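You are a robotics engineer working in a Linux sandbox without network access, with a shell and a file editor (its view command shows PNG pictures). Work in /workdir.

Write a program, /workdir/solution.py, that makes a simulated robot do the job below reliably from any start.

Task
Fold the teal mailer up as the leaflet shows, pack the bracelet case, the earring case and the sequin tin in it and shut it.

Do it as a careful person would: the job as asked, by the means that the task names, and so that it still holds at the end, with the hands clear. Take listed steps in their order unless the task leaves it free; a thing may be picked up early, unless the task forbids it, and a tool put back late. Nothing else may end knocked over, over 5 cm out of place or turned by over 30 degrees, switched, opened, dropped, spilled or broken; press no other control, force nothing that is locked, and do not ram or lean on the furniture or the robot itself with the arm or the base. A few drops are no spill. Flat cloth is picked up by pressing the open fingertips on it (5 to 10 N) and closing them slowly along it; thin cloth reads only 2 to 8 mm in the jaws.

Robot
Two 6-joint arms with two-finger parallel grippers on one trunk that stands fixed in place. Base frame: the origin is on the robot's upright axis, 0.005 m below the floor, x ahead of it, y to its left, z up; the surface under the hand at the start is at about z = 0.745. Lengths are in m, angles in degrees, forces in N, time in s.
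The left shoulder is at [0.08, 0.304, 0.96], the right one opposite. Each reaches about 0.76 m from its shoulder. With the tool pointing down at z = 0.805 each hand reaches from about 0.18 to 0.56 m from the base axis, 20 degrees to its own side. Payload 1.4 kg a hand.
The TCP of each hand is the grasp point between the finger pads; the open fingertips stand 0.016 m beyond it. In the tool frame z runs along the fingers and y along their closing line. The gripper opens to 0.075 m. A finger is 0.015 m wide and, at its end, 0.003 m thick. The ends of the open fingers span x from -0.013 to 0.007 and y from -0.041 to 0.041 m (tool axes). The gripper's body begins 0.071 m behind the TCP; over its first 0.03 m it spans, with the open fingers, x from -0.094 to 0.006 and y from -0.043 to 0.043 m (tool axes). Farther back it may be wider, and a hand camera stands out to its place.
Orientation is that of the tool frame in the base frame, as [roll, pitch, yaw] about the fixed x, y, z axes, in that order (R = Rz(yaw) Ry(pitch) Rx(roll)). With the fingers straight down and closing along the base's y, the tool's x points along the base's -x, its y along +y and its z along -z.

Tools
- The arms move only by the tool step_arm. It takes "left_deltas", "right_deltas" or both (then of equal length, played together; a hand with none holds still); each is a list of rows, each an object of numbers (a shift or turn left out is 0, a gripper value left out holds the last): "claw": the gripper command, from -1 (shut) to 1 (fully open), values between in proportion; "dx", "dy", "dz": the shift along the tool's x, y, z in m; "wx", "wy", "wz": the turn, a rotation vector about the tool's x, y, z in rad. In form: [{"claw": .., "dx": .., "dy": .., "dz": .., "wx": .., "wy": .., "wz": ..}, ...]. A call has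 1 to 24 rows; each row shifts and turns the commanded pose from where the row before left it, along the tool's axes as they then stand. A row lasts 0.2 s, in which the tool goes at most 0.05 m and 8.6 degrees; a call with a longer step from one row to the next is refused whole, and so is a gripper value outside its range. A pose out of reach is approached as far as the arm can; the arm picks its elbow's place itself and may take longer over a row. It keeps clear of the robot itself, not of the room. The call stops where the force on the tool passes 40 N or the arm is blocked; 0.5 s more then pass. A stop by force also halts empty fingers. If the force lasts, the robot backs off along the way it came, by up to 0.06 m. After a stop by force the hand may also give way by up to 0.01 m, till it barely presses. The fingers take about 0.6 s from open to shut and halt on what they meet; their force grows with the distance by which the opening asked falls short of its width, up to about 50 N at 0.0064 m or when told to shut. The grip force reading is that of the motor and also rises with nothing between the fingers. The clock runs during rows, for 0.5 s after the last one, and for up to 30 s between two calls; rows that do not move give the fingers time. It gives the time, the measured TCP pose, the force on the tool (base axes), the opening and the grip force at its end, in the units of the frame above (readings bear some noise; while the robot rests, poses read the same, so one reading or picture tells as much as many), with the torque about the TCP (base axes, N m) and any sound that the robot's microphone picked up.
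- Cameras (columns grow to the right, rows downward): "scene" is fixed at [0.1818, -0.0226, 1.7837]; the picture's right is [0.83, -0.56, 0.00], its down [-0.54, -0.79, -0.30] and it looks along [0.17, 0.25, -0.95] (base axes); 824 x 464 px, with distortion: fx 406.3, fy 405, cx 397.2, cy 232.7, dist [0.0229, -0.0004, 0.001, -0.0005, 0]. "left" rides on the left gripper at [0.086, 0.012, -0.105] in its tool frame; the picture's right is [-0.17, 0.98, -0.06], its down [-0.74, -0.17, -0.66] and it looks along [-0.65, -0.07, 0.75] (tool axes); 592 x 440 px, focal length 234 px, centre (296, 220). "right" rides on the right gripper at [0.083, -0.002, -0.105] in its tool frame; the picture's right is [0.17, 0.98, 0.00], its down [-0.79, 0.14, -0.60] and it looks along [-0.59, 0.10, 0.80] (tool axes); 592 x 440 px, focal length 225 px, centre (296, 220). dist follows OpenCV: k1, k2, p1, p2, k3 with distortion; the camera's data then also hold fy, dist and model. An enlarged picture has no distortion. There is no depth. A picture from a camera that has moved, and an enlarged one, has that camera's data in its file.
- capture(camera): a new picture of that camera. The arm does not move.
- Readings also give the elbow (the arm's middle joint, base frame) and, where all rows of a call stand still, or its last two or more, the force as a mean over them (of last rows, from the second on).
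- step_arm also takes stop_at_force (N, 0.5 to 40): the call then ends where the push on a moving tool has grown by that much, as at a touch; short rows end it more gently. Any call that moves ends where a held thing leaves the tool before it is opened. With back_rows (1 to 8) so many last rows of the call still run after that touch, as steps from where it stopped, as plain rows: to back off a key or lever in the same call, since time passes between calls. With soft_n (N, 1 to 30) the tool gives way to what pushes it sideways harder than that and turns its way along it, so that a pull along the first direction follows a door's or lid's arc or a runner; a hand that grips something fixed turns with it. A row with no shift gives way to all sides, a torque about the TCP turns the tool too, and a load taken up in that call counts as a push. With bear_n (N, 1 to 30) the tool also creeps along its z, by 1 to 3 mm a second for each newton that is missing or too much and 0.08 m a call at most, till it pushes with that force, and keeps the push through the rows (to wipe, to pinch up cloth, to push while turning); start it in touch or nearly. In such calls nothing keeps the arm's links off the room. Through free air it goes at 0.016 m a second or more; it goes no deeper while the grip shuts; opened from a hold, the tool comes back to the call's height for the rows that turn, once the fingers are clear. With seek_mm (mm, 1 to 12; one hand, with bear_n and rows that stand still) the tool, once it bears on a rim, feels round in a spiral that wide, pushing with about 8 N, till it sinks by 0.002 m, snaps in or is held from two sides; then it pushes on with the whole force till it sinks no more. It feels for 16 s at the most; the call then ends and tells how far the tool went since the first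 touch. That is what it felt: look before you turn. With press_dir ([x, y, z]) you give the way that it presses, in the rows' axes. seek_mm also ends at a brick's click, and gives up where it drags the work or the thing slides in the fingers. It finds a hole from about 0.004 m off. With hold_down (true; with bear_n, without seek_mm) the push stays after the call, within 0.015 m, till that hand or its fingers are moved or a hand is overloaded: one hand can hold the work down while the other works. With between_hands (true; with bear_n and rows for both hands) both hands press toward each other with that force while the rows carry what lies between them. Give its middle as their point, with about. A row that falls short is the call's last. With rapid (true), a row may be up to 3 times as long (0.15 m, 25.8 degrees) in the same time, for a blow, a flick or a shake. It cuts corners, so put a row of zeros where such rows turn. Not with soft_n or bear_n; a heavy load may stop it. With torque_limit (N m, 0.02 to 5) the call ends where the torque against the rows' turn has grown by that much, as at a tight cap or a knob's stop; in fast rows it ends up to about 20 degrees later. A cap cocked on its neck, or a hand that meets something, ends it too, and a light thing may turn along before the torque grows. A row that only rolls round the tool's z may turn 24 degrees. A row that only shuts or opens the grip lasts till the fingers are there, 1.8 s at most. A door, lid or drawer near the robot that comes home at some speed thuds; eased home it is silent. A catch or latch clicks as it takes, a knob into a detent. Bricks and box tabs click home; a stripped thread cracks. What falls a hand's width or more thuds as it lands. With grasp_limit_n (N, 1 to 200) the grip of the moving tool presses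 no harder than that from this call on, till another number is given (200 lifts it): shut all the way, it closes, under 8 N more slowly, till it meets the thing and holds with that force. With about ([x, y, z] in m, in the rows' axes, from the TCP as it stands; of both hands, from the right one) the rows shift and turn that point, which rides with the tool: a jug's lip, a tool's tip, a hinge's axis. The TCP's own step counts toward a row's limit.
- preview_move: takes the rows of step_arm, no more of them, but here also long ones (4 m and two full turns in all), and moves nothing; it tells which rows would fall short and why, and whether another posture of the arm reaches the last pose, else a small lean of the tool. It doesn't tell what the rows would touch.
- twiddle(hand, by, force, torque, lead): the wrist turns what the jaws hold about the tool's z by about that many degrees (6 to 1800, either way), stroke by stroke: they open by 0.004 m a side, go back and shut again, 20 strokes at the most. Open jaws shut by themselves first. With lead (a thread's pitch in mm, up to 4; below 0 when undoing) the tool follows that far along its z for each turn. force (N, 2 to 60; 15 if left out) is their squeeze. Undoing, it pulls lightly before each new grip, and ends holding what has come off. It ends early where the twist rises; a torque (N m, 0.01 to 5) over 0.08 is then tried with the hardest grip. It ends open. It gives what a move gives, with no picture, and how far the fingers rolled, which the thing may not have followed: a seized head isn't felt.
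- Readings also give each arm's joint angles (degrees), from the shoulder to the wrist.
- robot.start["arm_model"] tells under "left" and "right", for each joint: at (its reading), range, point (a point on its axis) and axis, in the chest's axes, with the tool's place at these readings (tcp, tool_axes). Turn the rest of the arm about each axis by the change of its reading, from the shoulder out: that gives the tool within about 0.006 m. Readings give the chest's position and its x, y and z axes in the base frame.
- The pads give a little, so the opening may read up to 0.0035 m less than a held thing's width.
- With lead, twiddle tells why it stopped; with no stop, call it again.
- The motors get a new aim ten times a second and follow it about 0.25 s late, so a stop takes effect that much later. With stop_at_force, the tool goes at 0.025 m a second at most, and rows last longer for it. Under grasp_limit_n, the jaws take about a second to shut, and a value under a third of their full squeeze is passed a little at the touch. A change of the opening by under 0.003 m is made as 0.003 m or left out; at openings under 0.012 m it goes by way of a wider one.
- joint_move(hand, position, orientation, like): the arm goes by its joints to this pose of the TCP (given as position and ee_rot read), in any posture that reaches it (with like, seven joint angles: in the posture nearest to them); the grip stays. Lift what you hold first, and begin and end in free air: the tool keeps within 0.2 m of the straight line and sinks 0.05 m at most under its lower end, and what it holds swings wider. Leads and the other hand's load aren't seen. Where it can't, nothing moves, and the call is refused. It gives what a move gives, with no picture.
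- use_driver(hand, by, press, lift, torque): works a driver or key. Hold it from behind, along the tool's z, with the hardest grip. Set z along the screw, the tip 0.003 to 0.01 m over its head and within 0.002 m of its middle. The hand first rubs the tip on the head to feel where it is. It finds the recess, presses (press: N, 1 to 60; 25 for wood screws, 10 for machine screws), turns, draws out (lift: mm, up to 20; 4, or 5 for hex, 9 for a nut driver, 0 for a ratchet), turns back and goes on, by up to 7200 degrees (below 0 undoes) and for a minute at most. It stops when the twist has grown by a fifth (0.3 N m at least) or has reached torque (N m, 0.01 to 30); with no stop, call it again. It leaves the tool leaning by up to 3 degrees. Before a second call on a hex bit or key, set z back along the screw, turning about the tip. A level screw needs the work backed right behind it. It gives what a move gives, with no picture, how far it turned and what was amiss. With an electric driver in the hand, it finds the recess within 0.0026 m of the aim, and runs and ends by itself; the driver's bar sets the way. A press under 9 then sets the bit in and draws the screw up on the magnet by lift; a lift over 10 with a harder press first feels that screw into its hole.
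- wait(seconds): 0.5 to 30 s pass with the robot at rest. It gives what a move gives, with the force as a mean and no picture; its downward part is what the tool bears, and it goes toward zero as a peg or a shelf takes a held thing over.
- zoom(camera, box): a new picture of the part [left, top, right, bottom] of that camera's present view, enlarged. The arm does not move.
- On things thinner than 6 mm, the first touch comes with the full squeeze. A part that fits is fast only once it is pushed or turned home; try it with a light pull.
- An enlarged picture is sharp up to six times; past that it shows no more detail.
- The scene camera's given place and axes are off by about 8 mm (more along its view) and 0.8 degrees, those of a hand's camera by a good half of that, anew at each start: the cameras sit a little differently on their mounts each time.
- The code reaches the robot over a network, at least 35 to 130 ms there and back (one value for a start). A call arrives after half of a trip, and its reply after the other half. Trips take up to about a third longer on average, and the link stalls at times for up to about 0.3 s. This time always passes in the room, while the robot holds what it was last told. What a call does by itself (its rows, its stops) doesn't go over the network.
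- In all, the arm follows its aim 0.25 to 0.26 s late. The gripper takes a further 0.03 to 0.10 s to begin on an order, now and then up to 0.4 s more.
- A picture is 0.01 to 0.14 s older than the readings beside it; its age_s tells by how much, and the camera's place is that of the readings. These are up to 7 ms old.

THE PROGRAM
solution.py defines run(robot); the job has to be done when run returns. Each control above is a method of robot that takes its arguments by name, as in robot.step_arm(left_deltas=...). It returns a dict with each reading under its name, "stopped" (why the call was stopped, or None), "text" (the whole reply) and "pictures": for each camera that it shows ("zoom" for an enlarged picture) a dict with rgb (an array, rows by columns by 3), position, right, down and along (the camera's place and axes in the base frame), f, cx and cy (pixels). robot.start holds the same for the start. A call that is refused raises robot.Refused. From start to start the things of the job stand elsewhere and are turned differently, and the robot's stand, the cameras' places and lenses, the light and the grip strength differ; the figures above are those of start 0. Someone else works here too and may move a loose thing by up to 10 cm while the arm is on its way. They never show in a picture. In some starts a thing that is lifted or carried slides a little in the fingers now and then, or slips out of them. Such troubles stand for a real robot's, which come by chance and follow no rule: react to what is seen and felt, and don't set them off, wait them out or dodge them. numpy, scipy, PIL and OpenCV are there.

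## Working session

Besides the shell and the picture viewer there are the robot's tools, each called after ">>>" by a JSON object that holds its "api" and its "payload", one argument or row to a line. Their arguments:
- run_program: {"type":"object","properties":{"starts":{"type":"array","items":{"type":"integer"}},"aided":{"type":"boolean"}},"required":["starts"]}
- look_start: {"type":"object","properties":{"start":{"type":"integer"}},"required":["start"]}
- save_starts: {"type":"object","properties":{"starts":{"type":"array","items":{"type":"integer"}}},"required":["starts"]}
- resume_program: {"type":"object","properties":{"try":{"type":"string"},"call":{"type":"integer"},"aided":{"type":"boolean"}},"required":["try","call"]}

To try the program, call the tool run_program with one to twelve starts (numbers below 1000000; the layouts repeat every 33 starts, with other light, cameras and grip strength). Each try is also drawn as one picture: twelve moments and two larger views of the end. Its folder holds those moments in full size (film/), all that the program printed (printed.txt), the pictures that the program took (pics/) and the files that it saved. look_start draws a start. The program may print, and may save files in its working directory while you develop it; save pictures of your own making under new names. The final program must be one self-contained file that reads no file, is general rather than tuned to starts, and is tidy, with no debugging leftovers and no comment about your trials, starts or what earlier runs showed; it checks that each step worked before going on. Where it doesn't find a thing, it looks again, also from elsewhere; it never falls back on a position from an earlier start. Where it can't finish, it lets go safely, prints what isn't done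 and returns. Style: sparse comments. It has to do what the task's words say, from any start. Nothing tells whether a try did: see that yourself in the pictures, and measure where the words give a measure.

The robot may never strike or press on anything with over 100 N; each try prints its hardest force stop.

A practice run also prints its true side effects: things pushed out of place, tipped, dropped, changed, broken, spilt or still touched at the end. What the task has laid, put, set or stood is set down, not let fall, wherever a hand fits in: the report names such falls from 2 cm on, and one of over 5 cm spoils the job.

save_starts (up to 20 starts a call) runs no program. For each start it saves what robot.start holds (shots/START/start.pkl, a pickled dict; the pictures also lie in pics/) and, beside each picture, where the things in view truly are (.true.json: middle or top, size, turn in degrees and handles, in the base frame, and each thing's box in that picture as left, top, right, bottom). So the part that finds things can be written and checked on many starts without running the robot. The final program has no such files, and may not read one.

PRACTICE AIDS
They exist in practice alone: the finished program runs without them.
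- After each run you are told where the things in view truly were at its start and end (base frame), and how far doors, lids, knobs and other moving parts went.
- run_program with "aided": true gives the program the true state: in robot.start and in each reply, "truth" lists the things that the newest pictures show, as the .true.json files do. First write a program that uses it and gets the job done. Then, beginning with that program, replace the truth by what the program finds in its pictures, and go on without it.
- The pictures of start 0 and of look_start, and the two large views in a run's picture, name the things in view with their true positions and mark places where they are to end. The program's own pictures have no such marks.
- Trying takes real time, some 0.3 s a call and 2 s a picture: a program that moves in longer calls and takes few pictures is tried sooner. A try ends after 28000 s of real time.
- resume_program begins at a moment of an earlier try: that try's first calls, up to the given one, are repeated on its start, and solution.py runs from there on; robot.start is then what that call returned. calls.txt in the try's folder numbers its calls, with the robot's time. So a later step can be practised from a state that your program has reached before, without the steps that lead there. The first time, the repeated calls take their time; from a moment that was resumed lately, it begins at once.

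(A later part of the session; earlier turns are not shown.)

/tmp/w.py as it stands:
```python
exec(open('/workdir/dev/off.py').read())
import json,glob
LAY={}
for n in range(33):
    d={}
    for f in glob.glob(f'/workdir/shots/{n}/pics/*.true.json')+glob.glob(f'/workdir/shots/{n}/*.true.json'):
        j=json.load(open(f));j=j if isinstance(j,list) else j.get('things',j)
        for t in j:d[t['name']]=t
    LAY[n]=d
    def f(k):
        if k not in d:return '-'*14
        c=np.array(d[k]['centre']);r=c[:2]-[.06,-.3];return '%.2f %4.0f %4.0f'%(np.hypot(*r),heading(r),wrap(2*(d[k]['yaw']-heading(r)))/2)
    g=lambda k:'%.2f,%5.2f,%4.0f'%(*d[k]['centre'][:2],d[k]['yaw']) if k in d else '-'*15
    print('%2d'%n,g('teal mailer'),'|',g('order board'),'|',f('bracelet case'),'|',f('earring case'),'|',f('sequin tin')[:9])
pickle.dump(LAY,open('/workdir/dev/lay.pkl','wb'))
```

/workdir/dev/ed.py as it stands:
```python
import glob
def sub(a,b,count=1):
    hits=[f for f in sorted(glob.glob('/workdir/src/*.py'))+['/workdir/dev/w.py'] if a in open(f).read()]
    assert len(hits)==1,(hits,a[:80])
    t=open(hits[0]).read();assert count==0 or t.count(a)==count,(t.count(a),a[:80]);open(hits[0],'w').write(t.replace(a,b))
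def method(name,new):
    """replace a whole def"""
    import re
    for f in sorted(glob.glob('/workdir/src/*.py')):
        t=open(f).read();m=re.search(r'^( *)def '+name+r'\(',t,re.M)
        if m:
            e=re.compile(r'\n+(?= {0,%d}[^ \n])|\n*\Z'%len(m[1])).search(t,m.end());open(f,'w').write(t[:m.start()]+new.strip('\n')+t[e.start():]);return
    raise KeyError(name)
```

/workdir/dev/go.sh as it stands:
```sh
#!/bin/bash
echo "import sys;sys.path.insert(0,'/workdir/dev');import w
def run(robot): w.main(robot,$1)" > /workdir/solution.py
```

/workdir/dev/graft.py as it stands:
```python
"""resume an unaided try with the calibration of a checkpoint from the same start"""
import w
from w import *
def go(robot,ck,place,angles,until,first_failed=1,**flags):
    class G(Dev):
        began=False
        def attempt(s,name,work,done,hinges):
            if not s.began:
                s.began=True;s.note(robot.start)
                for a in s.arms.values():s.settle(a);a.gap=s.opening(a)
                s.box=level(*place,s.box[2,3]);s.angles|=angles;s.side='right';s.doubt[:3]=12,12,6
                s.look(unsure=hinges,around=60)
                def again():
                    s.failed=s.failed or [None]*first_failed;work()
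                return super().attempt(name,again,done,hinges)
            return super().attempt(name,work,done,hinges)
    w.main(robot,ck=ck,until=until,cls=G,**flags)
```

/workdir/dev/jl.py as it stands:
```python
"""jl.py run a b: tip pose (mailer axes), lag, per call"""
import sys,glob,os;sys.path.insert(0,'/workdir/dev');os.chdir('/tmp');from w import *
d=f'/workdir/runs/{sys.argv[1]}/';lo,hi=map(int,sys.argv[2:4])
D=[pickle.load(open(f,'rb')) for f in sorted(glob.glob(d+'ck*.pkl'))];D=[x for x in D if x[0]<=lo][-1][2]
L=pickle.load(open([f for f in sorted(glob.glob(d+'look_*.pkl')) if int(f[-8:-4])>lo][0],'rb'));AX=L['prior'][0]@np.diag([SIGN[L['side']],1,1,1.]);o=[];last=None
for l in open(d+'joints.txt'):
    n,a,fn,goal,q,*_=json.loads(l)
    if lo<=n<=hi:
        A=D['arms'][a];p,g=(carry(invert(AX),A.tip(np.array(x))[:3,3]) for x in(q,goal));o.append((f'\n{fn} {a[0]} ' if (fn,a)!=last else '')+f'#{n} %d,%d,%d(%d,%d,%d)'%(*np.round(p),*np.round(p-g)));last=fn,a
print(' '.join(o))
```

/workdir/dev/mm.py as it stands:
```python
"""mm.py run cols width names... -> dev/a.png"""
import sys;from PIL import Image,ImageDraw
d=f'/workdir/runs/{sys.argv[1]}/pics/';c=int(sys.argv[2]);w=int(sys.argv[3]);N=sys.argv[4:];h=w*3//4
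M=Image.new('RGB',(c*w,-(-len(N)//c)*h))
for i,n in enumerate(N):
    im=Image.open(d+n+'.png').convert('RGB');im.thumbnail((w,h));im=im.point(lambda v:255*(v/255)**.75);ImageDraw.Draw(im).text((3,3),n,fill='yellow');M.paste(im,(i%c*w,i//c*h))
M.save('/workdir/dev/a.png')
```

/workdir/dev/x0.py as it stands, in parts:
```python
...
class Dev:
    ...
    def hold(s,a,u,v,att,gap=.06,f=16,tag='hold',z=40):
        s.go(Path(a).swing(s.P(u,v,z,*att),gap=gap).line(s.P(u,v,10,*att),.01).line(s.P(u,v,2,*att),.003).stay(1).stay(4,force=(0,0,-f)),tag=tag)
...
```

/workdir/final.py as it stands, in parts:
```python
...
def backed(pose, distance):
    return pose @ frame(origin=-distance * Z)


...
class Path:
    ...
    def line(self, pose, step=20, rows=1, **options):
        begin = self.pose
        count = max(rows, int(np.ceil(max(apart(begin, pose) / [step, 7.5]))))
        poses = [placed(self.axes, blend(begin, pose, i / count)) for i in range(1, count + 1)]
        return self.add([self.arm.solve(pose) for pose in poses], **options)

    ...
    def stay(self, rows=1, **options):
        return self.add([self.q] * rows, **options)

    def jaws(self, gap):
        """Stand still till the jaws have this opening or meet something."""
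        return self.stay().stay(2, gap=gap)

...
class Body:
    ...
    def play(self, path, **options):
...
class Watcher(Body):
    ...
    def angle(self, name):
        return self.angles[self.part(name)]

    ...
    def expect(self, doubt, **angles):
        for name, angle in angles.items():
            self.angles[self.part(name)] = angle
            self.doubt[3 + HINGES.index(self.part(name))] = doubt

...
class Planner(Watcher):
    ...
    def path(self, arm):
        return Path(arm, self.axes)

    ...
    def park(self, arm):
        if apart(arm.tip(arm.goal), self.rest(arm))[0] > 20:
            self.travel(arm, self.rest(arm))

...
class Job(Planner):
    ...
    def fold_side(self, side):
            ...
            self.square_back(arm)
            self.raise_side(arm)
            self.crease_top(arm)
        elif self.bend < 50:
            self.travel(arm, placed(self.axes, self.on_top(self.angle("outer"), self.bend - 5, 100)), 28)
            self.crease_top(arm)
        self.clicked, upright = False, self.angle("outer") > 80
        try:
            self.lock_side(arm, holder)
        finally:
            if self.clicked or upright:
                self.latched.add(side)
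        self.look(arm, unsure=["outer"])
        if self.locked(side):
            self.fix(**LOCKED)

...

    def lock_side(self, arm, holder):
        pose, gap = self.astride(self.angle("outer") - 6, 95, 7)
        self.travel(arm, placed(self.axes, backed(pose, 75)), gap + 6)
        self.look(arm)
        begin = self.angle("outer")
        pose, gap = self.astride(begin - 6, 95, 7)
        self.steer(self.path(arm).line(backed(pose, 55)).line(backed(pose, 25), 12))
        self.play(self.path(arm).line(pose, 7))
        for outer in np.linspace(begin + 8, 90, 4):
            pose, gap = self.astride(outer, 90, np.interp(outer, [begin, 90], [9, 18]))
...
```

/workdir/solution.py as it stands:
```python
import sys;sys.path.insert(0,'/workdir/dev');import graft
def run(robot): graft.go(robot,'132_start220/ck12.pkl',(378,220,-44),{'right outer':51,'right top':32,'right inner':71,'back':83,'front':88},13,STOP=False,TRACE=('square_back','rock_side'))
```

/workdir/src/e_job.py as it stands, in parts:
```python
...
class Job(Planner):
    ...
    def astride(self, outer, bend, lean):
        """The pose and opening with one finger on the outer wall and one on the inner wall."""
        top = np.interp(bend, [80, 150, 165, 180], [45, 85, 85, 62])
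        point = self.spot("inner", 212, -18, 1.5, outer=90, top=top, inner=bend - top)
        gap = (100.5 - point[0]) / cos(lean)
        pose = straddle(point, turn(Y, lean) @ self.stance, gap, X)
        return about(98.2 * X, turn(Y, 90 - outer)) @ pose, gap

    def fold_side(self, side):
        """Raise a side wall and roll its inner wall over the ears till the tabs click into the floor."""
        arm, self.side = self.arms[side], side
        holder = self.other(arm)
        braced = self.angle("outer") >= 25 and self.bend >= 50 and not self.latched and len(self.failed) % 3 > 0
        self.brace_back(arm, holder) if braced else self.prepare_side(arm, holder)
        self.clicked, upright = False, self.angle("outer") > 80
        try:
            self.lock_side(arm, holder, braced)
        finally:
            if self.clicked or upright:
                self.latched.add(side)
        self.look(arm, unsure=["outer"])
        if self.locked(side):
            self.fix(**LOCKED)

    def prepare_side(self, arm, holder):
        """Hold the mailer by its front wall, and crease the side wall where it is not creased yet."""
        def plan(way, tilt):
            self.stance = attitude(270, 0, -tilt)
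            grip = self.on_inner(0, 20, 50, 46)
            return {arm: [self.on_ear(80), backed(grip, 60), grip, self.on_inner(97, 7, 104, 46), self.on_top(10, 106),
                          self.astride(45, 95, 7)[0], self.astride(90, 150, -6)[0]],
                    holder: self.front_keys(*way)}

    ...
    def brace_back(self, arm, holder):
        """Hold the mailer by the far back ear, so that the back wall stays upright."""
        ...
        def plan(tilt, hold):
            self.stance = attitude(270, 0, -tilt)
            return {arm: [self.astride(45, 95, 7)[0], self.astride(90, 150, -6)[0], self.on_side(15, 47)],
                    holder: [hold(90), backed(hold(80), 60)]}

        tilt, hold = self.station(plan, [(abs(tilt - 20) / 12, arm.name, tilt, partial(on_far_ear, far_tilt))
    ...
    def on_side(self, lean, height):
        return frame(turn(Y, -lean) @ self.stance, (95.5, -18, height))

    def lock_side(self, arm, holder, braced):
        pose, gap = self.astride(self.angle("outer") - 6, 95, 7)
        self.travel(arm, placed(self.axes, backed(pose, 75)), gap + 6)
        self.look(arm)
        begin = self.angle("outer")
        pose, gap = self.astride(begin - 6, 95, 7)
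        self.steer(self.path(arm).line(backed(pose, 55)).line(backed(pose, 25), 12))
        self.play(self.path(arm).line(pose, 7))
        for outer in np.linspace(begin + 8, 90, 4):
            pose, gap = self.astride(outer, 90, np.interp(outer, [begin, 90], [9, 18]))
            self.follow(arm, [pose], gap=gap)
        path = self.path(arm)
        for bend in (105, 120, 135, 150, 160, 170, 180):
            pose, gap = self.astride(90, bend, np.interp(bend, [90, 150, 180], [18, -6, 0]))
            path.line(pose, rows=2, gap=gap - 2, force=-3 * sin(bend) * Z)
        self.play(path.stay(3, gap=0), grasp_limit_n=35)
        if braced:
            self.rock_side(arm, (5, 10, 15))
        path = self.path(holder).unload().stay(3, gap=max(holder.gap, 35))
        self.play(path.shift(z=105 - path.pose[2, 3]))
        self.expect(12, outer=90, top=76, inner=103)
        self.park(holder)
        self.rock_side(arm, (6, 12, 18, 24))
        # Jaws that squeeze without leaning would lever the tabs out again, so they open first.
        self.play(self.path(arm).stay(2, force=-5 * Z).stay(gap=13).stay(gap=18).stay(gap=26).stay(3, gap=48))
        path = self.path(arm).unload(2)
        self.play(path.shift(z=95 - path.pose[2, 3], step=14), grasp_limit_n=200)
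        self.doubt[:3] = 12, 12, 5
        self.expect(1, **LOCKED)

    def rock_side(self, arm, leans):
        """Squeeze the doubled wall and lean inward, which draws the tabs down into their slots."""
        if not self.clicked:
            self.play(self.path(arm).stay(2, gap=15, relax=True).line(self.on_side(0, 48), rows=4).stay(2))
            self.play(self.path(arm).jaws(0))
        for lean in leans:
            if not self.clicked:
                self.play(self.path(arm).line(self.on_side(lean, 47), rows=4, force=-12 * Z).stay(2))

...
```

```bash
cd /workdir && sed -E 's/ (Lfe|Lt|Li)[-+=][-0-9]+//g' runs/135_start220/log.txt | cut -c1-170
```

```text
[12] lock the right wall #360 t=0 real=0
  #363 389,212,741 y-41 B=83 L=-11 Lbe=81 Lo=1 T=18 |395,0.97 e1,-0,0
  station 3 r 32
  #368 389,212,741 y-41 L=-11 Lbe=81 Lo=1 Rfe=83 Ri=71 Ro=52 Rt=32 |825,0.95 e-2,-2,0 Rfe-6
    ~370 square_back l [-105   21   41] lag [-1 -2 -1] g26 F [1 0 2] 389,212,741 y-41 B=83 Lbe=81 Lo=1 Rfe=83 Ri=71 Ro=52 Rt=32
    ~372 clamp l [-98  22  41] lag [ 1  0 -1] g2 F [1 0 0] 392,220,741 y-37 B=83 Lbe=85 Rfe=83 Ri=71 Ro=51 Rt=32
    ~374 square_back l [-98  15  36] lag [2 0 1] g2 F [ 1  0 10] 392,220,742 y-37 B=90 Lbe=85 Lw=-2 Rfe=83 Ri=71 Ro=50 Rt=32
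  #378 392,220,742 y-37 B=92 F=83 Lbe=85 Lw=-4 Rfe=83 Ri=71 Rt=32 |476,0.96 e-0,0,1 B-5 Lbe-4 Lw+4 Rfe-6
    ~388 rock_side r [ 94 -16  40] lag [-3 -2 -8] g15 F [ 0  0 -3] 390,220,742 y-38 t1 F=83 Lbe=87 Lo=1 Lw=-3 Rbe=90 Rfe=90 Ri=112 Ro=90 Rt=58
    ~390 rock_side r [ 96 -17  41] lag [-1 -3 -7] g8 F [ 0 -1 -4] 390,220,743 y-38 t1 Lbe=87 Lo=1 Lw=-3 Rbe=90 Rfe=90 Ri=120 Ro=90 Rt=60
    ~392 rock_side r [ 94 -19  34] lag [ -4  -5 -13] g8 F [2 7 9] 390,220,741 y-38 F=83 Lbe=87 Lo=1 Lw=-2 Rbe=90 Rfe=90 Ri=119 Ro=90 Rt=61
    ~394 rock_side r [ 94 -19  34] lag [ -4  -5 -13] g10 F [3 3 8] 390,220,741 y-38 F=83 Lbe=87 Lo=1 Lw=-2 Rbe=90 Rfe=90 Ri=118 Ro=90 Rt=62
    ~396 rock_side r [ 94 -19  34] lag [ -4  -5 -13] g12 F [4 4 9] 390,220,741 y-38 F=83 Lbe=87 Lo=1 Lw=-2 Rbe=90 Rfe=90 Ri=115 Ro=90 Rt=65
    ~401 rock_side r [ 94 -15  47] lag [-2 -2 -1] g15 F [-1 -7  1] 388,215,750 y-35 t6 B=91 F=83 L=-12 Lbe=82 Rbe=90 Rfe=90 Ri=111 Ro=90 Rt=60
    ~403 rock_side r [ 96 -15  47] lag [ 0 -2 -1] g8 F [ 0 -3  0] 389,217,751 y-37 t7 B=91 F=83 L=-12 Lbe=81 Rbe=90 Rfe=90 Ri=118 Ro=90 Rt=62
    ~405 rock_side r [ 93 -19  38] lag [-3 -4 -9] g9 F [ 2 -1  8] 389,217,745 y-36 t3 B=91 F=83 L=-12 Lbe=81 Rbe=90 Rfe=90 Ri=117 Ro=90 Rt=63
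    ~407 rock_side r [ 93 -23  33] lag [-11   0 -14] g10 F [3 2 9] 386,227,741 y-35 B=91 F=83 L=-12 Lbe=81 Rbe=90 Rfe=90 Ri=115 Ro=90 Rt=65
    ~409 rock_side r [ 94 -22  32] lag [-11  -1 -15] g13 F [ 3  2 13] 385,227,741 y-36 B=91 F=83 L=-12 Lbe=81 Rbe=90 Rfe=90 Ri=107 Ro=90 Rt=73
    ~411 rock_side r [ 95 -21  32] lag [-11  -2 -15] g16 F [ 4 -1 12] 384,227,741 y-36 B=91 F=83 L=-12 Lbe=81 Rbe=90 Rfe=90 Ri=102 Ro=90 Rt=79
  #416 394,209,741 y-31 B=88 F=82 L=-12 Lbe=81 Lw=-1 Rbe=86 Rfe=83 Ri=71 Ro=52 Rt=35 T=18 |682,0.95 e1,1,-0 Rfe+5
  station 1411>5 L399,136,-76
  #420 394,209,741 y-31 B=88 F=82 L=-12 Lbe=81 Lw=-1 Rbe=86 Rfe=83 Ri=71 |517,0.92 e2,-1,-0 Lo+4 Rfe+4
  #427 393,135,741 y-77 B=85 F=90 L=-12 Lbe=81 Lw=-1 Rbe=83 Rfe=87 Ri=71 |431,0.90 e1,-1,0 Lo+4 Rbe+9
  station 0 r 20
  #433 393,135,741 y-77 L=-12 Lbe=81 Lw=-1 Rfe=87 Ri=71 Ro=50 Rt=35 |865,0.90 e-1,-1,1
    ~435 square_back l [-104   16   37] lag [-2 -5 -3] g24 F [ 0 -2  2] 393,135,741 y-77 B=85 Lbe=81 Lw=-1 Rfe=87 Ri=71 Ro=50 Rt=35
    ~437 square_back l [-102   23   41] lag [0 2 1] g24 F [ 0  0 -1] 393,135,741 y-77 B=85 Lbe=81 Lw=-1 Rfe=87 Ri=71 Ro=50 Rt=35
    ~439 clamp l [-98  19  40] lag [ 0 -2  0] g2 F [0 0 0] 400,140,741 y-72 B=86 Lbe=86 Lw=-1 Rfe=86 Ri=71 Ro=50 Rt=34
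    ~441 square_back l [-97  15  36] lag [ 1 -1  2] g2 F [0 0 9] 400,140,741 y-72 B=90 F=90 Lbe=86 Lw=-2 Rfe=86 Ri=71 Rt=34
  #445 400,140,741 y-72 B=92 F=90 Lbe=85 Lw=-4 Rfe=86 Ri=71 Rt=34 |566,0.94 e-0,0,-0
    ~454 rock_side r [ 94 -17  42] lag [-2 -1 -6] g14 F [-1  1 -2] 400,141,743 y-73 t1 F=89 Lbe=85 Lo=1 Lw=-3 Rbe=90 Rfe=90 Ri=112 Ro=90 Rt=59
    ~456 rock_side r [ 96 -16  42] lag [-1 -1 -6] g8 F [-3  3  0] 399,141,743 y-73 t1 Lbe=85 Lo=1 Lw=-3 Rbe=90 Rfe=90 Ri=119 Ro=90 Rt=61
    ~458 rock_side r [ 95 -20  37] lag [ -2  -4 -10] g9 F [ 5 -3  8] 399,141,741 y-73 Lbe=86 Lo=1 Lw=-3 Rbe=90 Rfe=90 Ri=118 Ro=90 Rt=61
    ~460 rock_side r [ 96 -20  36] lag [ -1  -4 -11] g10 F [ 7 -4  8] 399,141,741 y-73 Lbe=86 Lo=1 Lw=-3 Rbe=90 Rfe=90 Ri=117 Ro=90 Rt=63
    ~462 rock_side r [ 96 -20  37] lag [ -1  -5 -10] g12 F [ 6 -3 10] 399,141,741 y-73 Lbe=86 Lo=1 Lw=-3 Rbe=90 Rfe=90 Ri=115 Ro=90 Rt=65
    ~466 rock_side r [ 95 -15  44] lag [ 0 -2 -4] g14 F [-3  4 -1] 396,138,747 y-72 t5 B=91 F=89 L=-12 Rbe=90 Rfe=90 Ri=110 Ro=90 Rt=62
    ~468 rock_side r [ 97 -16  43] lag [ 1 -3 -5] g8 F [-4  5 -1] 395,139,747 y-72 t5 B=91 F=89 L=-12 Rbe=90 Rfe=90 Ri=116 Ro=90 Rt=64
    ~470 rock_side r [ 95 -20  38] lag [-7 -1 -9] g9 F [ 5 -5  9] 399,147,745 y-72 t4 B=91 F=89 L=-12 Rbe=90 Rfe=90 Ri=114 Ro=90 Rt=65
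    ~472 rock_side r [ 97 -23  36] lag [-21   6 -11] g10 F [ 5 -4  8] 404,165,743 y-72 t2 B=91 F=89 L=-12 Rbe=90 Rfe=90 Ri=113 Ro=90 Rt=67
    ~474 rock_side r [ 97 -24  36] lag [-29   7 -11] g12 F [ 4 -5  8] 405,174,743 y-73 t1 B=91 F=89 L=-12 Rbe=90 Rfe=90 Ri=106 Ro=90 Rt=74
  #475 !! heard: click, click
    ~476 rock_side r [ 99 -24  36] lag [-35  10 -11] g14 F [ 5 -6  8] 407,182,743 y-74 t1 B=91 F=89 L=-12 Rbe=90 Rfe=90 Ri=101 Ro=90 Rt=80
  #481 405,153,741 y-72 B=91 F=89 L=-12 Lbe=81 Lw=-1 Rbe=90 Rfe=90 Ri=103 Ro=90 Rt=76 T=17 |576,0.96 e1,-3,-0
DONE #481 t=1016 real=373
```

```bash
cd /workdir && cat > /tmp/e.py <<'E'
exec(open('/workdir/dev/ed.py').read())
sub('len(self.failed) % 3 > 0','len(self.failed) % 3 == 2')
sub('(6, 12, 18, 24))','range(6, 37, 6))')
E
python3 /tmp/e.py; sed -i "s/TRACE=('square_back','rock_side')/TRACE=('rock_side',)/; s/,13,STOP/,16,STOP/" solution.py; cat solution.py
```

```text
import sys;sys.path.insert(0,'/workdir/dev');import graft
def run(robot): graft.go(robot,'132_start220/ck12.pkl',(378,220,-44),{'right outer':51,'right top':32,'right inner':71,'back':83,'front':88},16,STOP=False,TRACE=('rock_side',))
```

>>> {"api": "resume_program", "payload": {
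  "try": "131_start220",
  "call": 433,
  "aided": true
}}

```text
start 220: the program ran to its end; ended at 1178 s after 208 calls; force stops 0; side effects: none; picture: runs/136_start220/film.png
truly, at the start (base frame, m): teal mailer middle [0.428, 0.252, 0.741], turned -101.0 degrees; bracelet case middle [0.55, -0.058, 0.757], turned 6.0 degrees; teal mailer inside top [0.432, 0.252, 0.743], turned -101.0 degrees; earring case middle [0.449, -0.055, 0.757], turned 164.0 degrees; sequin tin middle [0.362, -0.089, 0.757], turned 165.0 degrees; teal mailer front wall middle [0.337, 0.269, 0.741], turned to 0.0 degrees (shut 90.0, open 0.0); teal mailer right front ear middle [0.316, 0.149, 0.741], turned to -0.0 degrees (shut 90.0, open 0.0); teal mailer right outer wall middle [0.404, 0.124, 0.741], turned to 0.0 degrees (shut 90.0, open 0.0); teal mailer right inner wall middle [0.392, 0.056, 0.741], turned to 0.0 degrees (shut 90.0, open 0.0); teal mailer right wall top middle [0.398, 0.09, 0.741], turned to 0.0 degrees (shut 90.0, open 0.0); teal mailer left front ear middle [0.36, 0.389, 0.741], turned to -0.0 degrees (shut 90.0, open 0.0); teal mailer back wall middle [0.52, 0.235, 0.741], turned to -0.0 degrees (shut 90.0, open 0.0); teal mailer left outer wall middle [0.452, 0.38, 0.741], turned to 0.0 degrees (shut 90.0, open 0.0); teal mailer right back ear middle [0.496, 0.115, 0.741], turned to 0.0 degrees (shut 90.0, open 0.0); order board middle [0.484, -0.078, 0.744], turned -92.0 degrees; teal mailer left wall top middle [0.458, 0.414, 0.741], turned to 0.0 degrees (shut 90.0, open 0.0)
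truly, at the end (base frame, m): teal mailer middle [0.391, 0.116, 0.741], turned -94.0 degrees; bracelet case middle [0.55, -0.058, 0.757], turned 6.0 degrees; teal mailer inside top [0.395, 0.116, 0.743], turned -94.0 degrees; earring case middle [0.449, -0.055, 0.757], turned 164.0 degrees; sequin tin middle [0.362, -0.089, 0.757], turned 165.0 degrees; teal mailer left wall top middle [0.398, 0.211, 0.804], turned to 89.2 degrees (shut 90.0, open 0.0); teal mailer left lid wing middle [0.474, 0.221, 0.864], turned to 0.1 degrees (shut 90.0, open 0.0); teal mailer left inner wall middle [0.398, 0.207, 0.773], turned to 90.2 degrees (shut 90.0, open 0.0); teal mailer left outer wall middle [0.399, 0.215, 0.773], turned to 89.6 degrees (shut 90.0, open 0.0); teal mailer left back ear middle [0.433, 0.209, 0.772], turned to 89.5 degrees (shut 90.0, open 0.0); teal mailer lid middle [0.465, 0.111, 0.863], turned to -10.8 degrees (shut 90.0, open 0.0); teal mailer front wall middle [0.329, 0.121, 0.773], turned to 89.4 degrees (shut 90.0, open 0.0); teal mailer tuck flap middle [0.474, 0.11, 0.949], turned to 17.5 degrees (shut 90.0, open 0.0); teal mailer back wall middle [0.453, 0.112, 0.773], turned to 89.2 degrees (shut 90.0, open 0.0); teal mailer right wall top middle [0.383, 0.021, 0.804], turned to 90.5 degrees (shut 90.0, open 0.0); teal mailer right inner wall middle [0.384, 0.025, 0.773], turned to 88.9 degrees (shut 90.0, open 0.0)
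truly, parts that move: teal mailer front wall turns from 90 (shut) to 0 (open) degrees: 0 at the start, 0 to 90.1 on the way, 89.4 at the end; teal mailer right front ear turns from 90 (shut) to 0 (open) degrees: -0 at the start, -0 to 90 on the way, 89.5 at the end; teal mailer right outer wall turns from 90 (shut) to 0 (open) degrees: 0 at the start, 0 to 90.4 on the way, 89.6 at the end; teal mailer right inner wall turns from 90 (shut) to 0 (open) degrees: 0 at the start, 0 to 119.8 on the way, 88.9 at the end; teal mailer right wall top turns from 90 (shut) to 0 (open) degrees: 0 at the start, 0 to 91.5 on the way, 90.5 at the end; teal mailer left front ear turns from 90 (shut) to 0 (open) degrees: -0 at the start, -0 to 90 on the way, 89.5 at the end; teal mailer back wall turns from 90 (shut) to 0 (open) degrees: -0 at the start, -0 to 89.5 on the way, 89.2 at the end; teal mailer left outer wall turns from 90 (shut) to 0 (open) degrees: 0 at the start, 0 to 90.4 on the way, 89.6 at the end
```

```bash
cd /workdir && grep "~\|!!\|^\[\|station\|TROU" runs/136_start220/log.txt | sed -E 's/ (Lfe|Lbe|Rbe|Rfe|L|Lw|Ro|Lo)[-+=][-0-9]+//g' | cut -c1-170
```

```text
[12] lock the right wall #360 t=0 real=0
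  station 262>22 L330,102,-86
  station 23>18 L348,103,-95
  station 12 r 10
    ~411 rock_side r [ 93 -11  48] lag [0 1 0] g15 F [ 0  0 -2] 340,101,759 y-95 t15 B=83 F=90 Ri=113 Rt=59
    ~413 rock_side r [97 -8 49] lag [1 1 1] g8 F [-1  0 -2] 338,105,760 y-95 t18 B=83 F=90 Ri=118 Rt=62
    ~415 rock_side r [ 97 -15  44] lag [-12   6  -3] g9 F [ 4 -4  7] 349,117,757 y-94 t15 B=83 F=90 Ri=117 Rt=63
    ~417 rock_side r [ 99 -16  42] lag [-31  11  -5] g10 F [ 4 -2  7] 359,137,756 y-95 t14 B=83 F=90 Ri=115 Rt=65
    ~419 rock_side r [ 99 -14  46] lag [-46  15  -1] g10 F [ 6 -3  8] 365,151,757 y-97 t12 B=83 F=90 Ri=114 Rt=66
    ~421 rock_side r [100 -16  47] lag [-58  18   0] g12 F [ 5 -3 10] 372,163,758 y-98 t12 B=83 F=90 Ri=110 Rt=70
    ~423 rock_side r [101 -16  45] lag [-58  15  -2] g14 F [-1  0 10] 371,164,755 y-99 t9 B=83 F=90 Ri=105 Rt=75
    ~425 rock_side r [102 -16  44] lag [-59  11  -3] g15 F [ 5 -4 10] 369,166,754 y-100 t8 B=84 F=90 Ri=103 Rt=77
  station 1 r 10
    ~451 rock_side r [ 94 -17  45] lag [-2  0 -3] g15 F [ 0  0 -2] 363,118,742 y-92 F=90 Li=24 Ri=108 Rt=58
    ~453 rock_side r [ 96 -17  45] lag [ 0  0 -3] g8 F [ 0  0 -3] 363,118,742 y-92 F=90 Li=24 Ri=117 Rt=63
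    ~455 rock_side r [ 96 -19  42] lag [ 0 -2 -5] g9 F [ 6 -2 10] 363,118,741 y-92 F=90 Li=24 Ri=112 Rt=68
    ~457 rock_side r [ 97 -19  42] lag [ 1 -2 -5] g12 F [ 4 -2 10] 363,118,741 y-92 F=90 Li=24 Ri=103 Rt=77
  #458 !! heard: click, click
    ~459 rock_side r [ 97 -19  42] lag [ 1 -3 -5] g14 F [ 8 -2  8] 363,118,741 y-92 F=90 Li=24 Ri=100 Rt=80
[13] lock the left wall #466 t=1016 real=346
  station 12>5 L394,121,-92
  station 1 l 32
    ~539 rock_side l [ 91 -12  48] lag [-2  1  0] g15 F [ 0  0 -2] 392,126,754 y-93 t9 B=88 F=89 Li=98 Lt=74 Ri=104
    ~541 rock_side l [ 93 -15  48] lag [-1 -1  0] g10 F [ 1 -3  0] 390,125,754 y-94 t8 B=88 F=89 Li=109 Lt=70 Ri=104
    ~543 rock_side l [ 95 -16  39] lag [-5 -8 -8] g9 F [ 3 -2  8] 386,120,750 y-93 t8 B=88 F=89 Li=102 Lt=78 Ri=104
  #544 !! heard: click, click
    ~545 rock_side l [ 95 -16  39] lag [-18  -2  -8] g10 F [ 2 -2  7] 391,106,749 y-93 t7 B=88 F=89 Li=101 Lt=80 Ri=104
[14] press the right wall home #550 t=1151 real=709
  station 0 r l,180,10
[15] press the left wall home #560 t=1169 real=727
  station 0 l l,0,10
```

```bash
cd /workdir && ls runs/136_start220/pics | grep png | tr '\n' ' ' | cut -c1-900; sed -n 1,22p runs/136_start220/log.txt | cut -c1-120; python3 dev/jl.py 136_start220 398 412
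```

```text
483_zoom.png 486_zoom.png 488_left.png 489_zoom.png 497_left.png 498_zoom.png 500_left.png 501_zoom.png 509_left.png 510_zoom.png 514_right.png 515_left.png 516_zoom.png 523_right.png 524_zoom.png 536_zoom.png 538_zoom.png 540_zoom.png 542_zoom.png 544_zoom.png 546_zoom.png 548_zoom.png 550_zoom.png 553_right.png 555_zoom.png 558_right.png 559_left.png 560_zoom.png 567_right.png 568_zoom.png 577_zoom.png 579_zoom.png 581_zoom.png 583_zoom.png 585_zoom.png 590_right.png 592_zoom.png 596_left.png 597_zoom.png 604_left.png 605_zoom.png 608_left.png 609_right.png 610_zoom.png 638_left.png 639_zoom.png 654_left.png 655_zoom.png 667_zoom.png 669_zoom.png 671_zoom.png 674_zoom.png 677_left.png 679_zoom.png 682_left.png 683_zoom.png 688_left.png 689_zoom.png 691_left.png 692_zoom.png 696_left.png 697_zoom.png 
[12] lock the right wall #360 t=0 real=0
  #363 389,212,741 y-41 B=83 L=-11 Lbe=81 Lfe=83 Li=24 Lo=1 Lt=1 T=18 |410,0.97 e2,0,0 Lbe-4 Lt-8
  station 262>22 L330,102,-86
  #366 389,212,741 y-41 B=83 F=83 L=-11 Lbe=81 Lfe=83 Lo=1 Lt=1 Rbe=83 Rfe=83 Ri=71 |494,0.92 e3,-2,0 Lt-8 Ri-33
  #375 331,105,741 y-85 B=82 F=89 L=-11 Lbe=81 Lfe=83 Lt=1 Rbe=83 Rfe=86 Ri=71 |454,0.97 e1,-1,-1 Lo+4 Lt-6 Rbe+5 Ri-29
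  station 23>18 L348,103,-95
  #378 331,105,741 y-85 B=82 F=89 L=-11 Lbe=81 Lfe=83 Lt=1 Rbe=83 Rfe=86 Ri=71 |460,0.98 e1,-1,-1 Lo+4 Lt-6 Rbe+9 Ri-26
  #386 346,102,741 y-95 B=82 F=88 L=-11 Lbe=81 Lfe=83 Li=24 Lt=1 Rfe=86 Ri=71 |438,0.95 e-1,-1,0 Lt-5 Ri-25
  station 12 r 10
    crowd,strain,risk [2 0 6]  r: card-2@[0, 0] l:
  #392 346,102,741 y-95 F=88 Lbe=81 Lfe=83 Lt=1 Rbe=83 Rfe=86 Ri=71 Ro=50 Rt=32 |897,0.94 e-0,-1,0 Lt-4 Rbe+11 Ro-8 Rt+2
  #400 344,102,741 y-94 B=82 F=90 Lbe=81 Lfe=83 Li=24 Lt=1 Rfe=87 Ri=71 Ro=50 Rt=32 |721,0.91 e-2,1,-0 Lt-4 Li+4 Rt+22 R
    ~411 rock_side r [ 93 -11  48] lag [0 1 0] g15 F [ 0  0 -2] 340,101,759 y-95 t15 B=83 F=90 L=-11 Lfe=82 Rbe=90 Rfe=9
    ~413 rock_side r [97 -8 49] lag [1 1 1] g8 F [-1  0 -2] 338,105,760 y-95 t18 B=83 F=90 L=-11 Lfe=82 Rbe=90 Rfe=90 Ri
    ~415 rock_side r [ 97 -15  44] lag [-12   6  -3] g9 F [ 4 -4  7] 349,117,757 y-94 t15 B=83 F=90 L=-11 Lfe=82 Rbe=90 
    ~417 rock_side r [ 99 -16  42] lag [-31  11  -5] g10 F [ 4 -2  7] 359,137,756 y-95 t14 B=83 F=90 L=-11 Lfe=82 Rbe=90
    ~419 rock_side r [ 99 -14  46] lag [-46  15  -1] g10 F [ 6 -3  8] 365,151,757 y-97 t12 B=83 F=90 L=-11 Lbe=81 Lfe=82
    ~421 rock_side r [100 -16  47] lag [-58  18   0] g12 F [ 5 -3 10] 372,163,758 y-98 t12 B=83 F=90 L=-11 Lbe=81 Lfe=82
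    ~423 rock_side r [101 -16  45] lag [-58  15  -2] g14 F [-1  0 10] 371,164,755 y-99 t9 B=83 F=90 L=-11 Lbe=81 Lfe=82 
    ~425 rock_side r [102 -16  44] lag [-59  11  -3] g15 F [ 5 -4 10] 369,166,754 y-100 t8 B=84 F=90 L=-11 Lbe=81 Lfe=82
  #430 358,109,741 y-94 B=84 F=90 L=-11 Lfe=82 Li=24 Rbe=83 Rfe=87 Ri=71 Ro=52 Rt=35 T=18 |749,0.97 e3,-1,0 Li+5 Rbe+8 R
  station 1 r 10

travel r #398 200,-34,89(2,-3,-3) 
lock_side r #401 148,-23,72(1,-1,0) #402 127,-18,59(0,0,0) #403 114,-18,66(1,0,0) #404 101,-17,65(1,1,-2) #405 89,-17,63(3,0,-2) #406 75,-18,60(2,-1,0) #407 95,-18,23(1,0,1) 
lock_side l #408 -54,-63,105(0,0,0) 
travel l #409 -452,-99,235(-1,-1,0) 
rock_side r #410 94,-17,48(0,1,0) #412 95,-17,49(1,1,0)
```

```bash
cd /workdir && python3 dev/mm.py 136_start220 3 520 536_zoom 544_zoom 550_zoom 577_zoom 667_zoom 671_zoom; grep -n "^WALL_STATES" -A2 src/*.py; python3 dev/jl.py 136_start220 440 452
```

```text
src/d_plan.py:10:WALL_STATES = [(0, 0, 22), (42, 0, 18), (40, 45, 16), (45, 45, 42), (51, 45, 68), (89.7, 77, 102.3)]
src/d_plan.py-11-
src/d_plan.py-12-

travel r #440 182,-31,106(0,0,0) 
lock_side r #443 138,-11,74(0,1,0) #444 119,-7,59(0,0,-1) #445 106,-8,64(1,0,-3) #446 94,-8,67(2,0,0) #447 81,-9,63(2,0,-2) #448 69,-9,60(2,0,0) #449 87,-9,20(-1,0,-2) 
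rock_side r #450 86,-8,45(-2,0,-3) #452 87,-9,45(0,0,-3)
```

View /workdir/dev/a.png

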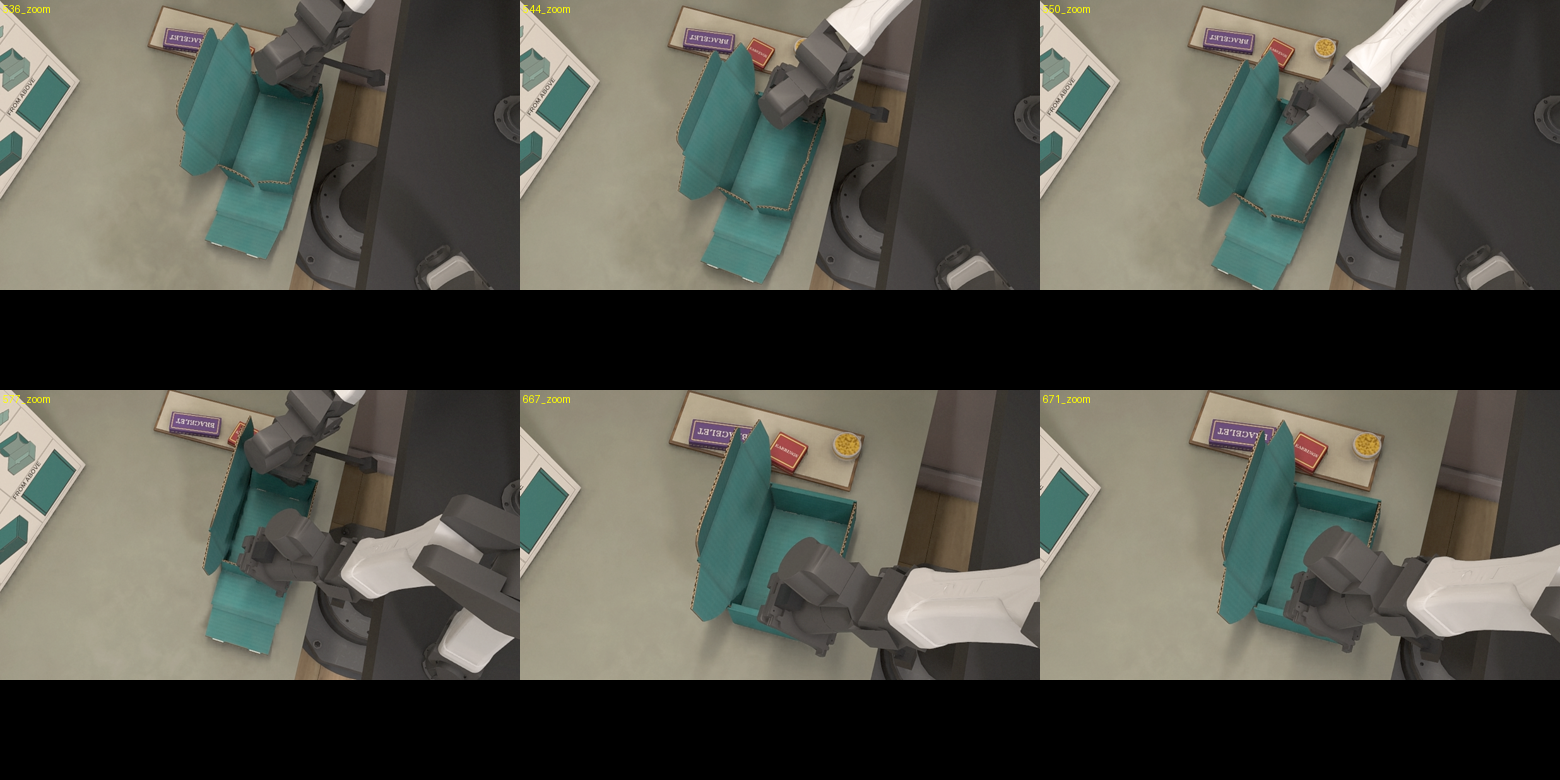

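```bash
cd /workdir && cat > /tmp/e.py <<'E'
exec(open('/workdir/dev/ed.py').read())
sub('''        if not self.clicked:
            self.play(self.path(arm).stay(2, gap=15, relax=True).line(self.on_side(0, 48), rows=4).stay(2))
            self.play(self.path(arm).jaws(0))
        for lean in leans:''','''        for lean in leans:''')
sub('"""Squeeze the doubled wall and lean inward, which','"""Lean inward with the doubled wall in the jaws, which')
sub('''        if braced:
            self.rock_side(arm, (5, 10, 15))
''','''        self.expect(12, outer=90, top=76, inner=103)
        if not self.clicked:
            self.play(self.path(arm).stay(2, gap=15, relax=True).line(self.on_side(0, 50), rows=4).stay(2))
            self.play(self.path(arm).jaws(0))
        self.rock_side(arm, (6, 11, 16))
''')
sub('''        self.expect(12, outer=90, top=76, inner=103)
        self.park(holder)
''','''        self.park(holder)
''')
sub('range(6, 37, 6))','(22, 28, 33, 38))')
sub('def lock_side(self, arm, holder, braced):','def lock_side(self, arm, holder):')
sub('self.lock_side(arm, holder, braced)','self.lock_side(arm, holder)')
sub('''        braced = self.angle("outer") >= 25 and self.bend >= 50 and not self.latched and len(self.failed) % 3 == 2
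        self.brace_back(arm, holder) if braced else self.prepare_side(arm, holder)
''','''        if self.angle("outer") >= 25 and self.bend >= 50 and not self.latched and len(self.failed) % 3 == 2:
            self.brace_back(arm, holder)
        else:
            self.prepare_side(arm, holder)
''')
sub('''                          self.astride(45, 95, 7)[0], self.astride(90, 150, -6)[0]],
''','''                          *self.lock_keys()],
''')
sub('''            return {arm: [self.astride(45, 95, 7)[0], self.astride(90, 150, -6)[0], self.on_side(15, 47)],
                    holder: [hold(90), backed(hold(80), 60)]}
''','''            return {arm: self.lock_keys(), holder: [hold(90), backed(hold(80), 60)]}
''')
sub('''    def lock_side(self, arm, holder):
''','''    def lock_keys(self):
        return [self.astride(45, 95, 7)[0], self.astride(90, 150, -6)[0], self.on_side(14, 47)]

    def lock_side(self, arm, holder):
''')
E
python3 /tmp/e.py; grep -h "^\[12\]" runs/129_start45/log.txt runs/124_start35/log.txt runs/129_start63/log.txt;  bash dev/go.sh "ck='124_start35/ck12.pkl',until=14,STOP=False,TRACE=('rock_side',)"
```

```text
[12] lock the right wall #385 t=768 real=1338
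[12] lock the right wall #443 t=890 real=1296
[12] lock the right wall #377 t=723 real=1265
```

>>> {"api": "resume_program", "payload": {
  "try": "124_start35",
  "call": 443,
  "aided": true
}}

```text
start 35: the program ran to its end; ended at 1137 s after 142 calls; force stops 0; side effects: none; picture: runs/137_start35/film.png
truly, at the start (base frame, m): teal mailer middle [0.468, 0.107, 0.748], turned -176.0 degrees; bracelet case middle [0.423, -0.353, 0.764], turned 69.0 degrees; teal mailer inside top [0.469, 0.103, 0.749], turned -176.0 degrees; earring case middle [0.375, -0.254, 0.764], turned 15.0 degrees; sequin tin middle [0.321, -0.17, 0.764], turned 84.0 degrees; teal mailer right outer wall middle [0.339, 0.098, 0.748], turned to 0.0 degrees (shut 90.0, open 0.0); teal mailer right wall top middle [0.304, 0.095, 0.748], turned to 0.0 degrees (shut 90.0, open 0.0); teal mailer right inner wall middle [0.27, 0.093, 0.748], turned to 0.0 degrees (shut 90.0, open 0.0); teal mailer right front ear middle [0.34, 0.19, 0.748], turned to -0.0 degrees (shut 90.0, open 0.0); teal mailer right back ear middle [0.353, 0.007, 0.748], turned to 0.0 degrees (shut 90.0, open 0.0); teal mailer front wall middle [0.462, 0.2, 0.748], turned to 0.0 degrees (shut 90.0, open 0.0); teal mailer right lid wing middle [0.372, -0.086, 0.748], turned to 0.0 degrees (shut 90.0, open 0.0); teal mailer back wall middle [0.475, 0.014, 0.748], turned to -0.0 degrees (shut 90.0, open 0.0); order board middle [0.377, -0.287, 0.751], turned -145.0 degrees; teal mailer tuck flap middle [0.488, -0.164, 0.748], turned to -0.0 degrees (shut 90.0, open 0.0); teal mailer lid middle [0.482, -0.077, 0.748], turned to 0.0 degrees (shut 90.0, open 0.0)
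truly, at the end (base frame, m): teal mailer middle [0.44, 0.099, 0.748], turned -94.0 degrees; bracelet case middle [0.424, -0.359, 0.764], turned 70.0 degrees; teal mailer inside top [0.444, 0.099, 0.749], turned -94.0 degrees; earring case middle [0.375, -0.261, 0.764], turned 16.0 degrees; sequin tin middle [0.32, -0.178, 0.764], turned 84.0 degrees; order board middle [0.378, -0.294, 0.751], turned -145.0 degrees; teal mailer left wall top middle [0.448, 0.194, 0.811], turned to 86.1 degrees (shut 90.0, open 0.0); teal mailer left lid wing middle [0.522, 0.204, 0.871], turned to -0.4 degrees (shut 90.0, open 0.0); teal mailer left outer wall middle [0.448, 0.198, 0.78], turned to 89.6 degrees (shut 90.0, open 0.0); teal mailer left inner wall middle [0.447, 0.191, 0.78], turned to 93.3 degrees (shut 90.0, open 0.0); polishing cloth middle [0.698, 0.539, 0.764], its own corners [[0.767, 0.599, 0.747], [0.719, 0.619, 0.754], [0.651, 0.454, 0.747], [0.774, 0.505, 0.759]], 29% lying open
truly, parts that move: teal mailer right outer wall turns from 90 (shut) to 0 (open) degrees: 0 at the start, -0.1 to 90.4 on the way, 89.8 at the end; teal mailer right wall top turns from 90 (shut) to 0 (open) degrees: 0 at the start, -0.1 to 100.8 on the way, 72.3 at the end; teal mailer right inner wall turns from 90 (shut) to 0 (open) degrees: 0 at the start, -4.5 to 111.1 on the way, 106.7 at the end; teal mailer right front ear turns from 90 (shut) to 0 (open) degrees: -0 at the start, -27.1 to 154.2 on the way, 89.6 at the end; teal mailer right back ear turns from 90 (shut) to 0 (open) degrees: 0 at the start, -46.9 to 154.8 on the way, 89.6 at the end; teal mailer front wall turns from 90 (shut) to 0 (open) degrees: 0 at the start, 0 to 148.2 on the way, 90.1 at the end; teal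 mailer right lid wing turns from 90 (shut) to 0 (open) degrees: 0 at the start, -0.1 to 0.3 on the way, -0.1 at the end; teal mailer back wall turns from 90 (shut) to 0 (open) degrees: -0 at the start, -0 to 151.9 on the way, 90.4 at the end
While trying to lock the right wall: stopped in row 9 (left hand): the arm was blocked (arm near the other arm); the commanded pose is now the measured one.
```

```bash
cd /workdir && echo 'grep "~\|!!\|^\[\|station\|TROU\|crowd\|DONE\|STOP\|FAIL" $(ls -d runs/* | tail -1)/log.txt | sed -E "s/ (Lfe|Lbe|Rbe|Rfe|L|Lw|Ro|Lo)[-+=][-0-9]+//g" | cut -c1-170' > dev/k.sh; bash dev/k.sh; bash dev/go.sh "ck='129_start45/ck12.pkl',until=14,STOP=False,TRACE=('rock_side',)"
```

```text
[12] lock the right wall #443 t=0 real=0
  station 1 r 20
    ~500 rock_side r [ 97 -23  41] lag [-1 -4 -6] g10 F [ 5 -3 10] 434,93,748 y-93 F=90 Ri=105 Rt=75
  #501 !! heard: click, click
    ~502 rock_side r [ 97 -22  41] lag [-1 -3 -6] g12 F [ 6 -2 10] 434,93,748 y-93 F=90 Ri=98 Rt=83
  #503 !! stopped in row 9 (left hand): the arm was blocked (arm near the other arm); the commanded pose is now the measured one
  TROUBLE Trouble('stopped in row 9 (left hand): the arm was blocked (arm near the other arm); the commanded pose is now the measured one') play:403<play:13<lock_side:530
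[13] lock the left wall #517 t=1020 real=314
  station 0 l 20
    ~572 rock_side l [ 91 -28  42] lag [-4 -6 -5] g12 F [ 4 -2  9] 441,108,748 y-94 B=90 F=90 Li=104 Lt=70 Ri=107 Rt=72
    ~574 rock_side l [ 92 -28  41] lag [-4 -6 -6] g13 F [ 5 -1 12] 441,108,748 y-94 B=90 F=90 Li=104 Lt=70 Ri=107 Rt=72
    ~576 rock_side l [ 93 -27  41] lag [-2 -6 -6] g13 F [ 5 -3 12] 441,108,748 y-94 B=90 F=90 Li=101 Lt=79 Ri=107 Rt=72
  #579 !! heard: click, click
    ~580 rock_side l [ 93 -28  41] lag [-11  -4  -6] g14 F [ 4  0 12] 442,99,748 y-94 B=90 F=90 Li=94 Lt=86 Ri=107
DONE #585 t=1137 real=657
```

>>> {"api": "resume_program", "payload": {
  "try": "129_start45",
  "call": 385,
  "aided": true
}}

```text
start 45: the program ran to its end; ended at 1048 s after 163 calls; force stops 0; side effects: none; picture: runs/138_start45/film.png
truly, at the start (base frame, m): teal mailer middle [0.4, 0.095, 0.742], turned -98.0 degrees; bracelet case middle [0.498, -0.207, 0.758], turned 96.0 degrees; teal mailer inside top [0.404, 0.094, 0.744], turned -98.0 degrees; earring case middle [0.388, -0.193, 0.758], turned 134.0 degrees; sequin tin middle [0.317, -0.218, 0.758], turned -92.0 degrees; order board middle [0.418, -0.208, 0.745], turned -89.0 degrees; teal mailer right inner wall middle [0.373, -0.103, 0.742], turned to 0.0 degrees (shut 90.0, open 0.0); teal mailer right wall top middle [0.378, -0.069, 0.742], turned to 0.0 degrees (shut 90.0, open 0.0); teal mailer front wall middle [0.308, 0.107, 0.742], turned to 0.0 degrees (shut 90.0, open 0.0); teal mailer right outer wall middle [0.383, -0.034, 0.742], turned to 0.0 degrees (shut 90.0, open 0.0); teal mailer left front ear middle [0.326, 0.228, 0.742], turned to -0.0 degrees (shut 90.0, open 0.0); teal mailer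 right front ear middle [0.293, -0.014, 0.742], turned to -0.0 degrees (shut 90.0, open 0.0); teal mailer right back ear middle [0.474, -0.039, 0.742], turned to 0.0 degrees (shut 90.0, open 0.0); teal mailer left outer wall middle [0.418, 0.223, 0.742], turned to 0.0 degrees (shut 90.0, open 0.0); teal mailer left wall top middle [0.422, 0.258, 0.742], turned to 0.0 degrees (shut 90.0, open 0.0); teal mailer back wall middle [0.492, 0.082, 0.742], turned to -0.0 degrees (shut 90.0, open 0.0)
truly, at the end (base frame, m): teal mailer middle [0.418, 0.156, 0.742], turned -88.0 degrees; bracelet case middle [0.498, -0.207, 0.758], turned 96.0 degrees; teal mailer inside top [0.422, 0.156, 0.744], turned -88.0 degrees; earring case middle [0.388, -0.193, 0.758], turned 134.0 degrees; sequin tin middle [0.317, -0.218, 0.758], turned -92.0 degrees; order board middle [0.418, -0.208, 0.745], turned -89.0 degrees; teal mailer left lid wing middle [0.486, 0.269, 0.865], turned to -0.1 degrees (shut 90.0, open 0.0); teal mailer left wall top middle [0.414, 0.251, 0.806], turned to 81.0 degrees (shut 90.0, open 0.0); teal mailer left outer wall middle [0.414, 0.254, 0.774], turned to 89.6 degrees (shut 90.0, open 0.0); teal mailer left inner wall middle [0.414, 0.247, 0.775], turned to 98.3 degrees (shut 90.0, open 0.0); polishing cloth middle [0.604, 0.684, 0.758], its own corners [[0.66, 0.756, 0.741], [0.609, 0.767, 0.748], [0.575, 0.592, 0.741], [0.685, 0.665, 0.754]], 29% lying open
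truly, parts that move: teal mailer right inner wall turns from 90 (shut) to 0 (open) degrees: 0 at the start, -6.2 to 111.2 on the way, 99.3 at the end; teal mailer right wall top turns from 90 (shut) to 0 (open) degrees: 0 at the start, -0.4 to 108.3 on the way, 79.9 at the end; teal mailer front wall turns from 90 (shut) to 0 (open) degrees: 0 at the start, 0 to 151 on the way, 91 at the end; teal mailer right outer wall turns from 90 (shut) to 0 (open) degrees: 0 at the start, -0.5 to 90.4 on the way, 89.6 at the end; teal mailer left front ear turns from 90 (shut) to 0 (open) degrees: -0 at the start, -36.5 to 154 on the way, 89.6 at the end; teal mailer right front ear turns from 90 (shut) to 0 (open) degrees: -0 at the start, -36.5 to 155.8 on the way, 89.6 at the end; teal mailer right back ear turns from 90 (shut) to 0 (open) degrees: 0 at the start, -53.7 to 156.5 on the way, 89.5 at the end; teal mailer left outer wall turns from 90 (shut) to 0 (open) degrees: 0 at the start, -0.1 to 90.4 on the way, 89.6 at the end
```

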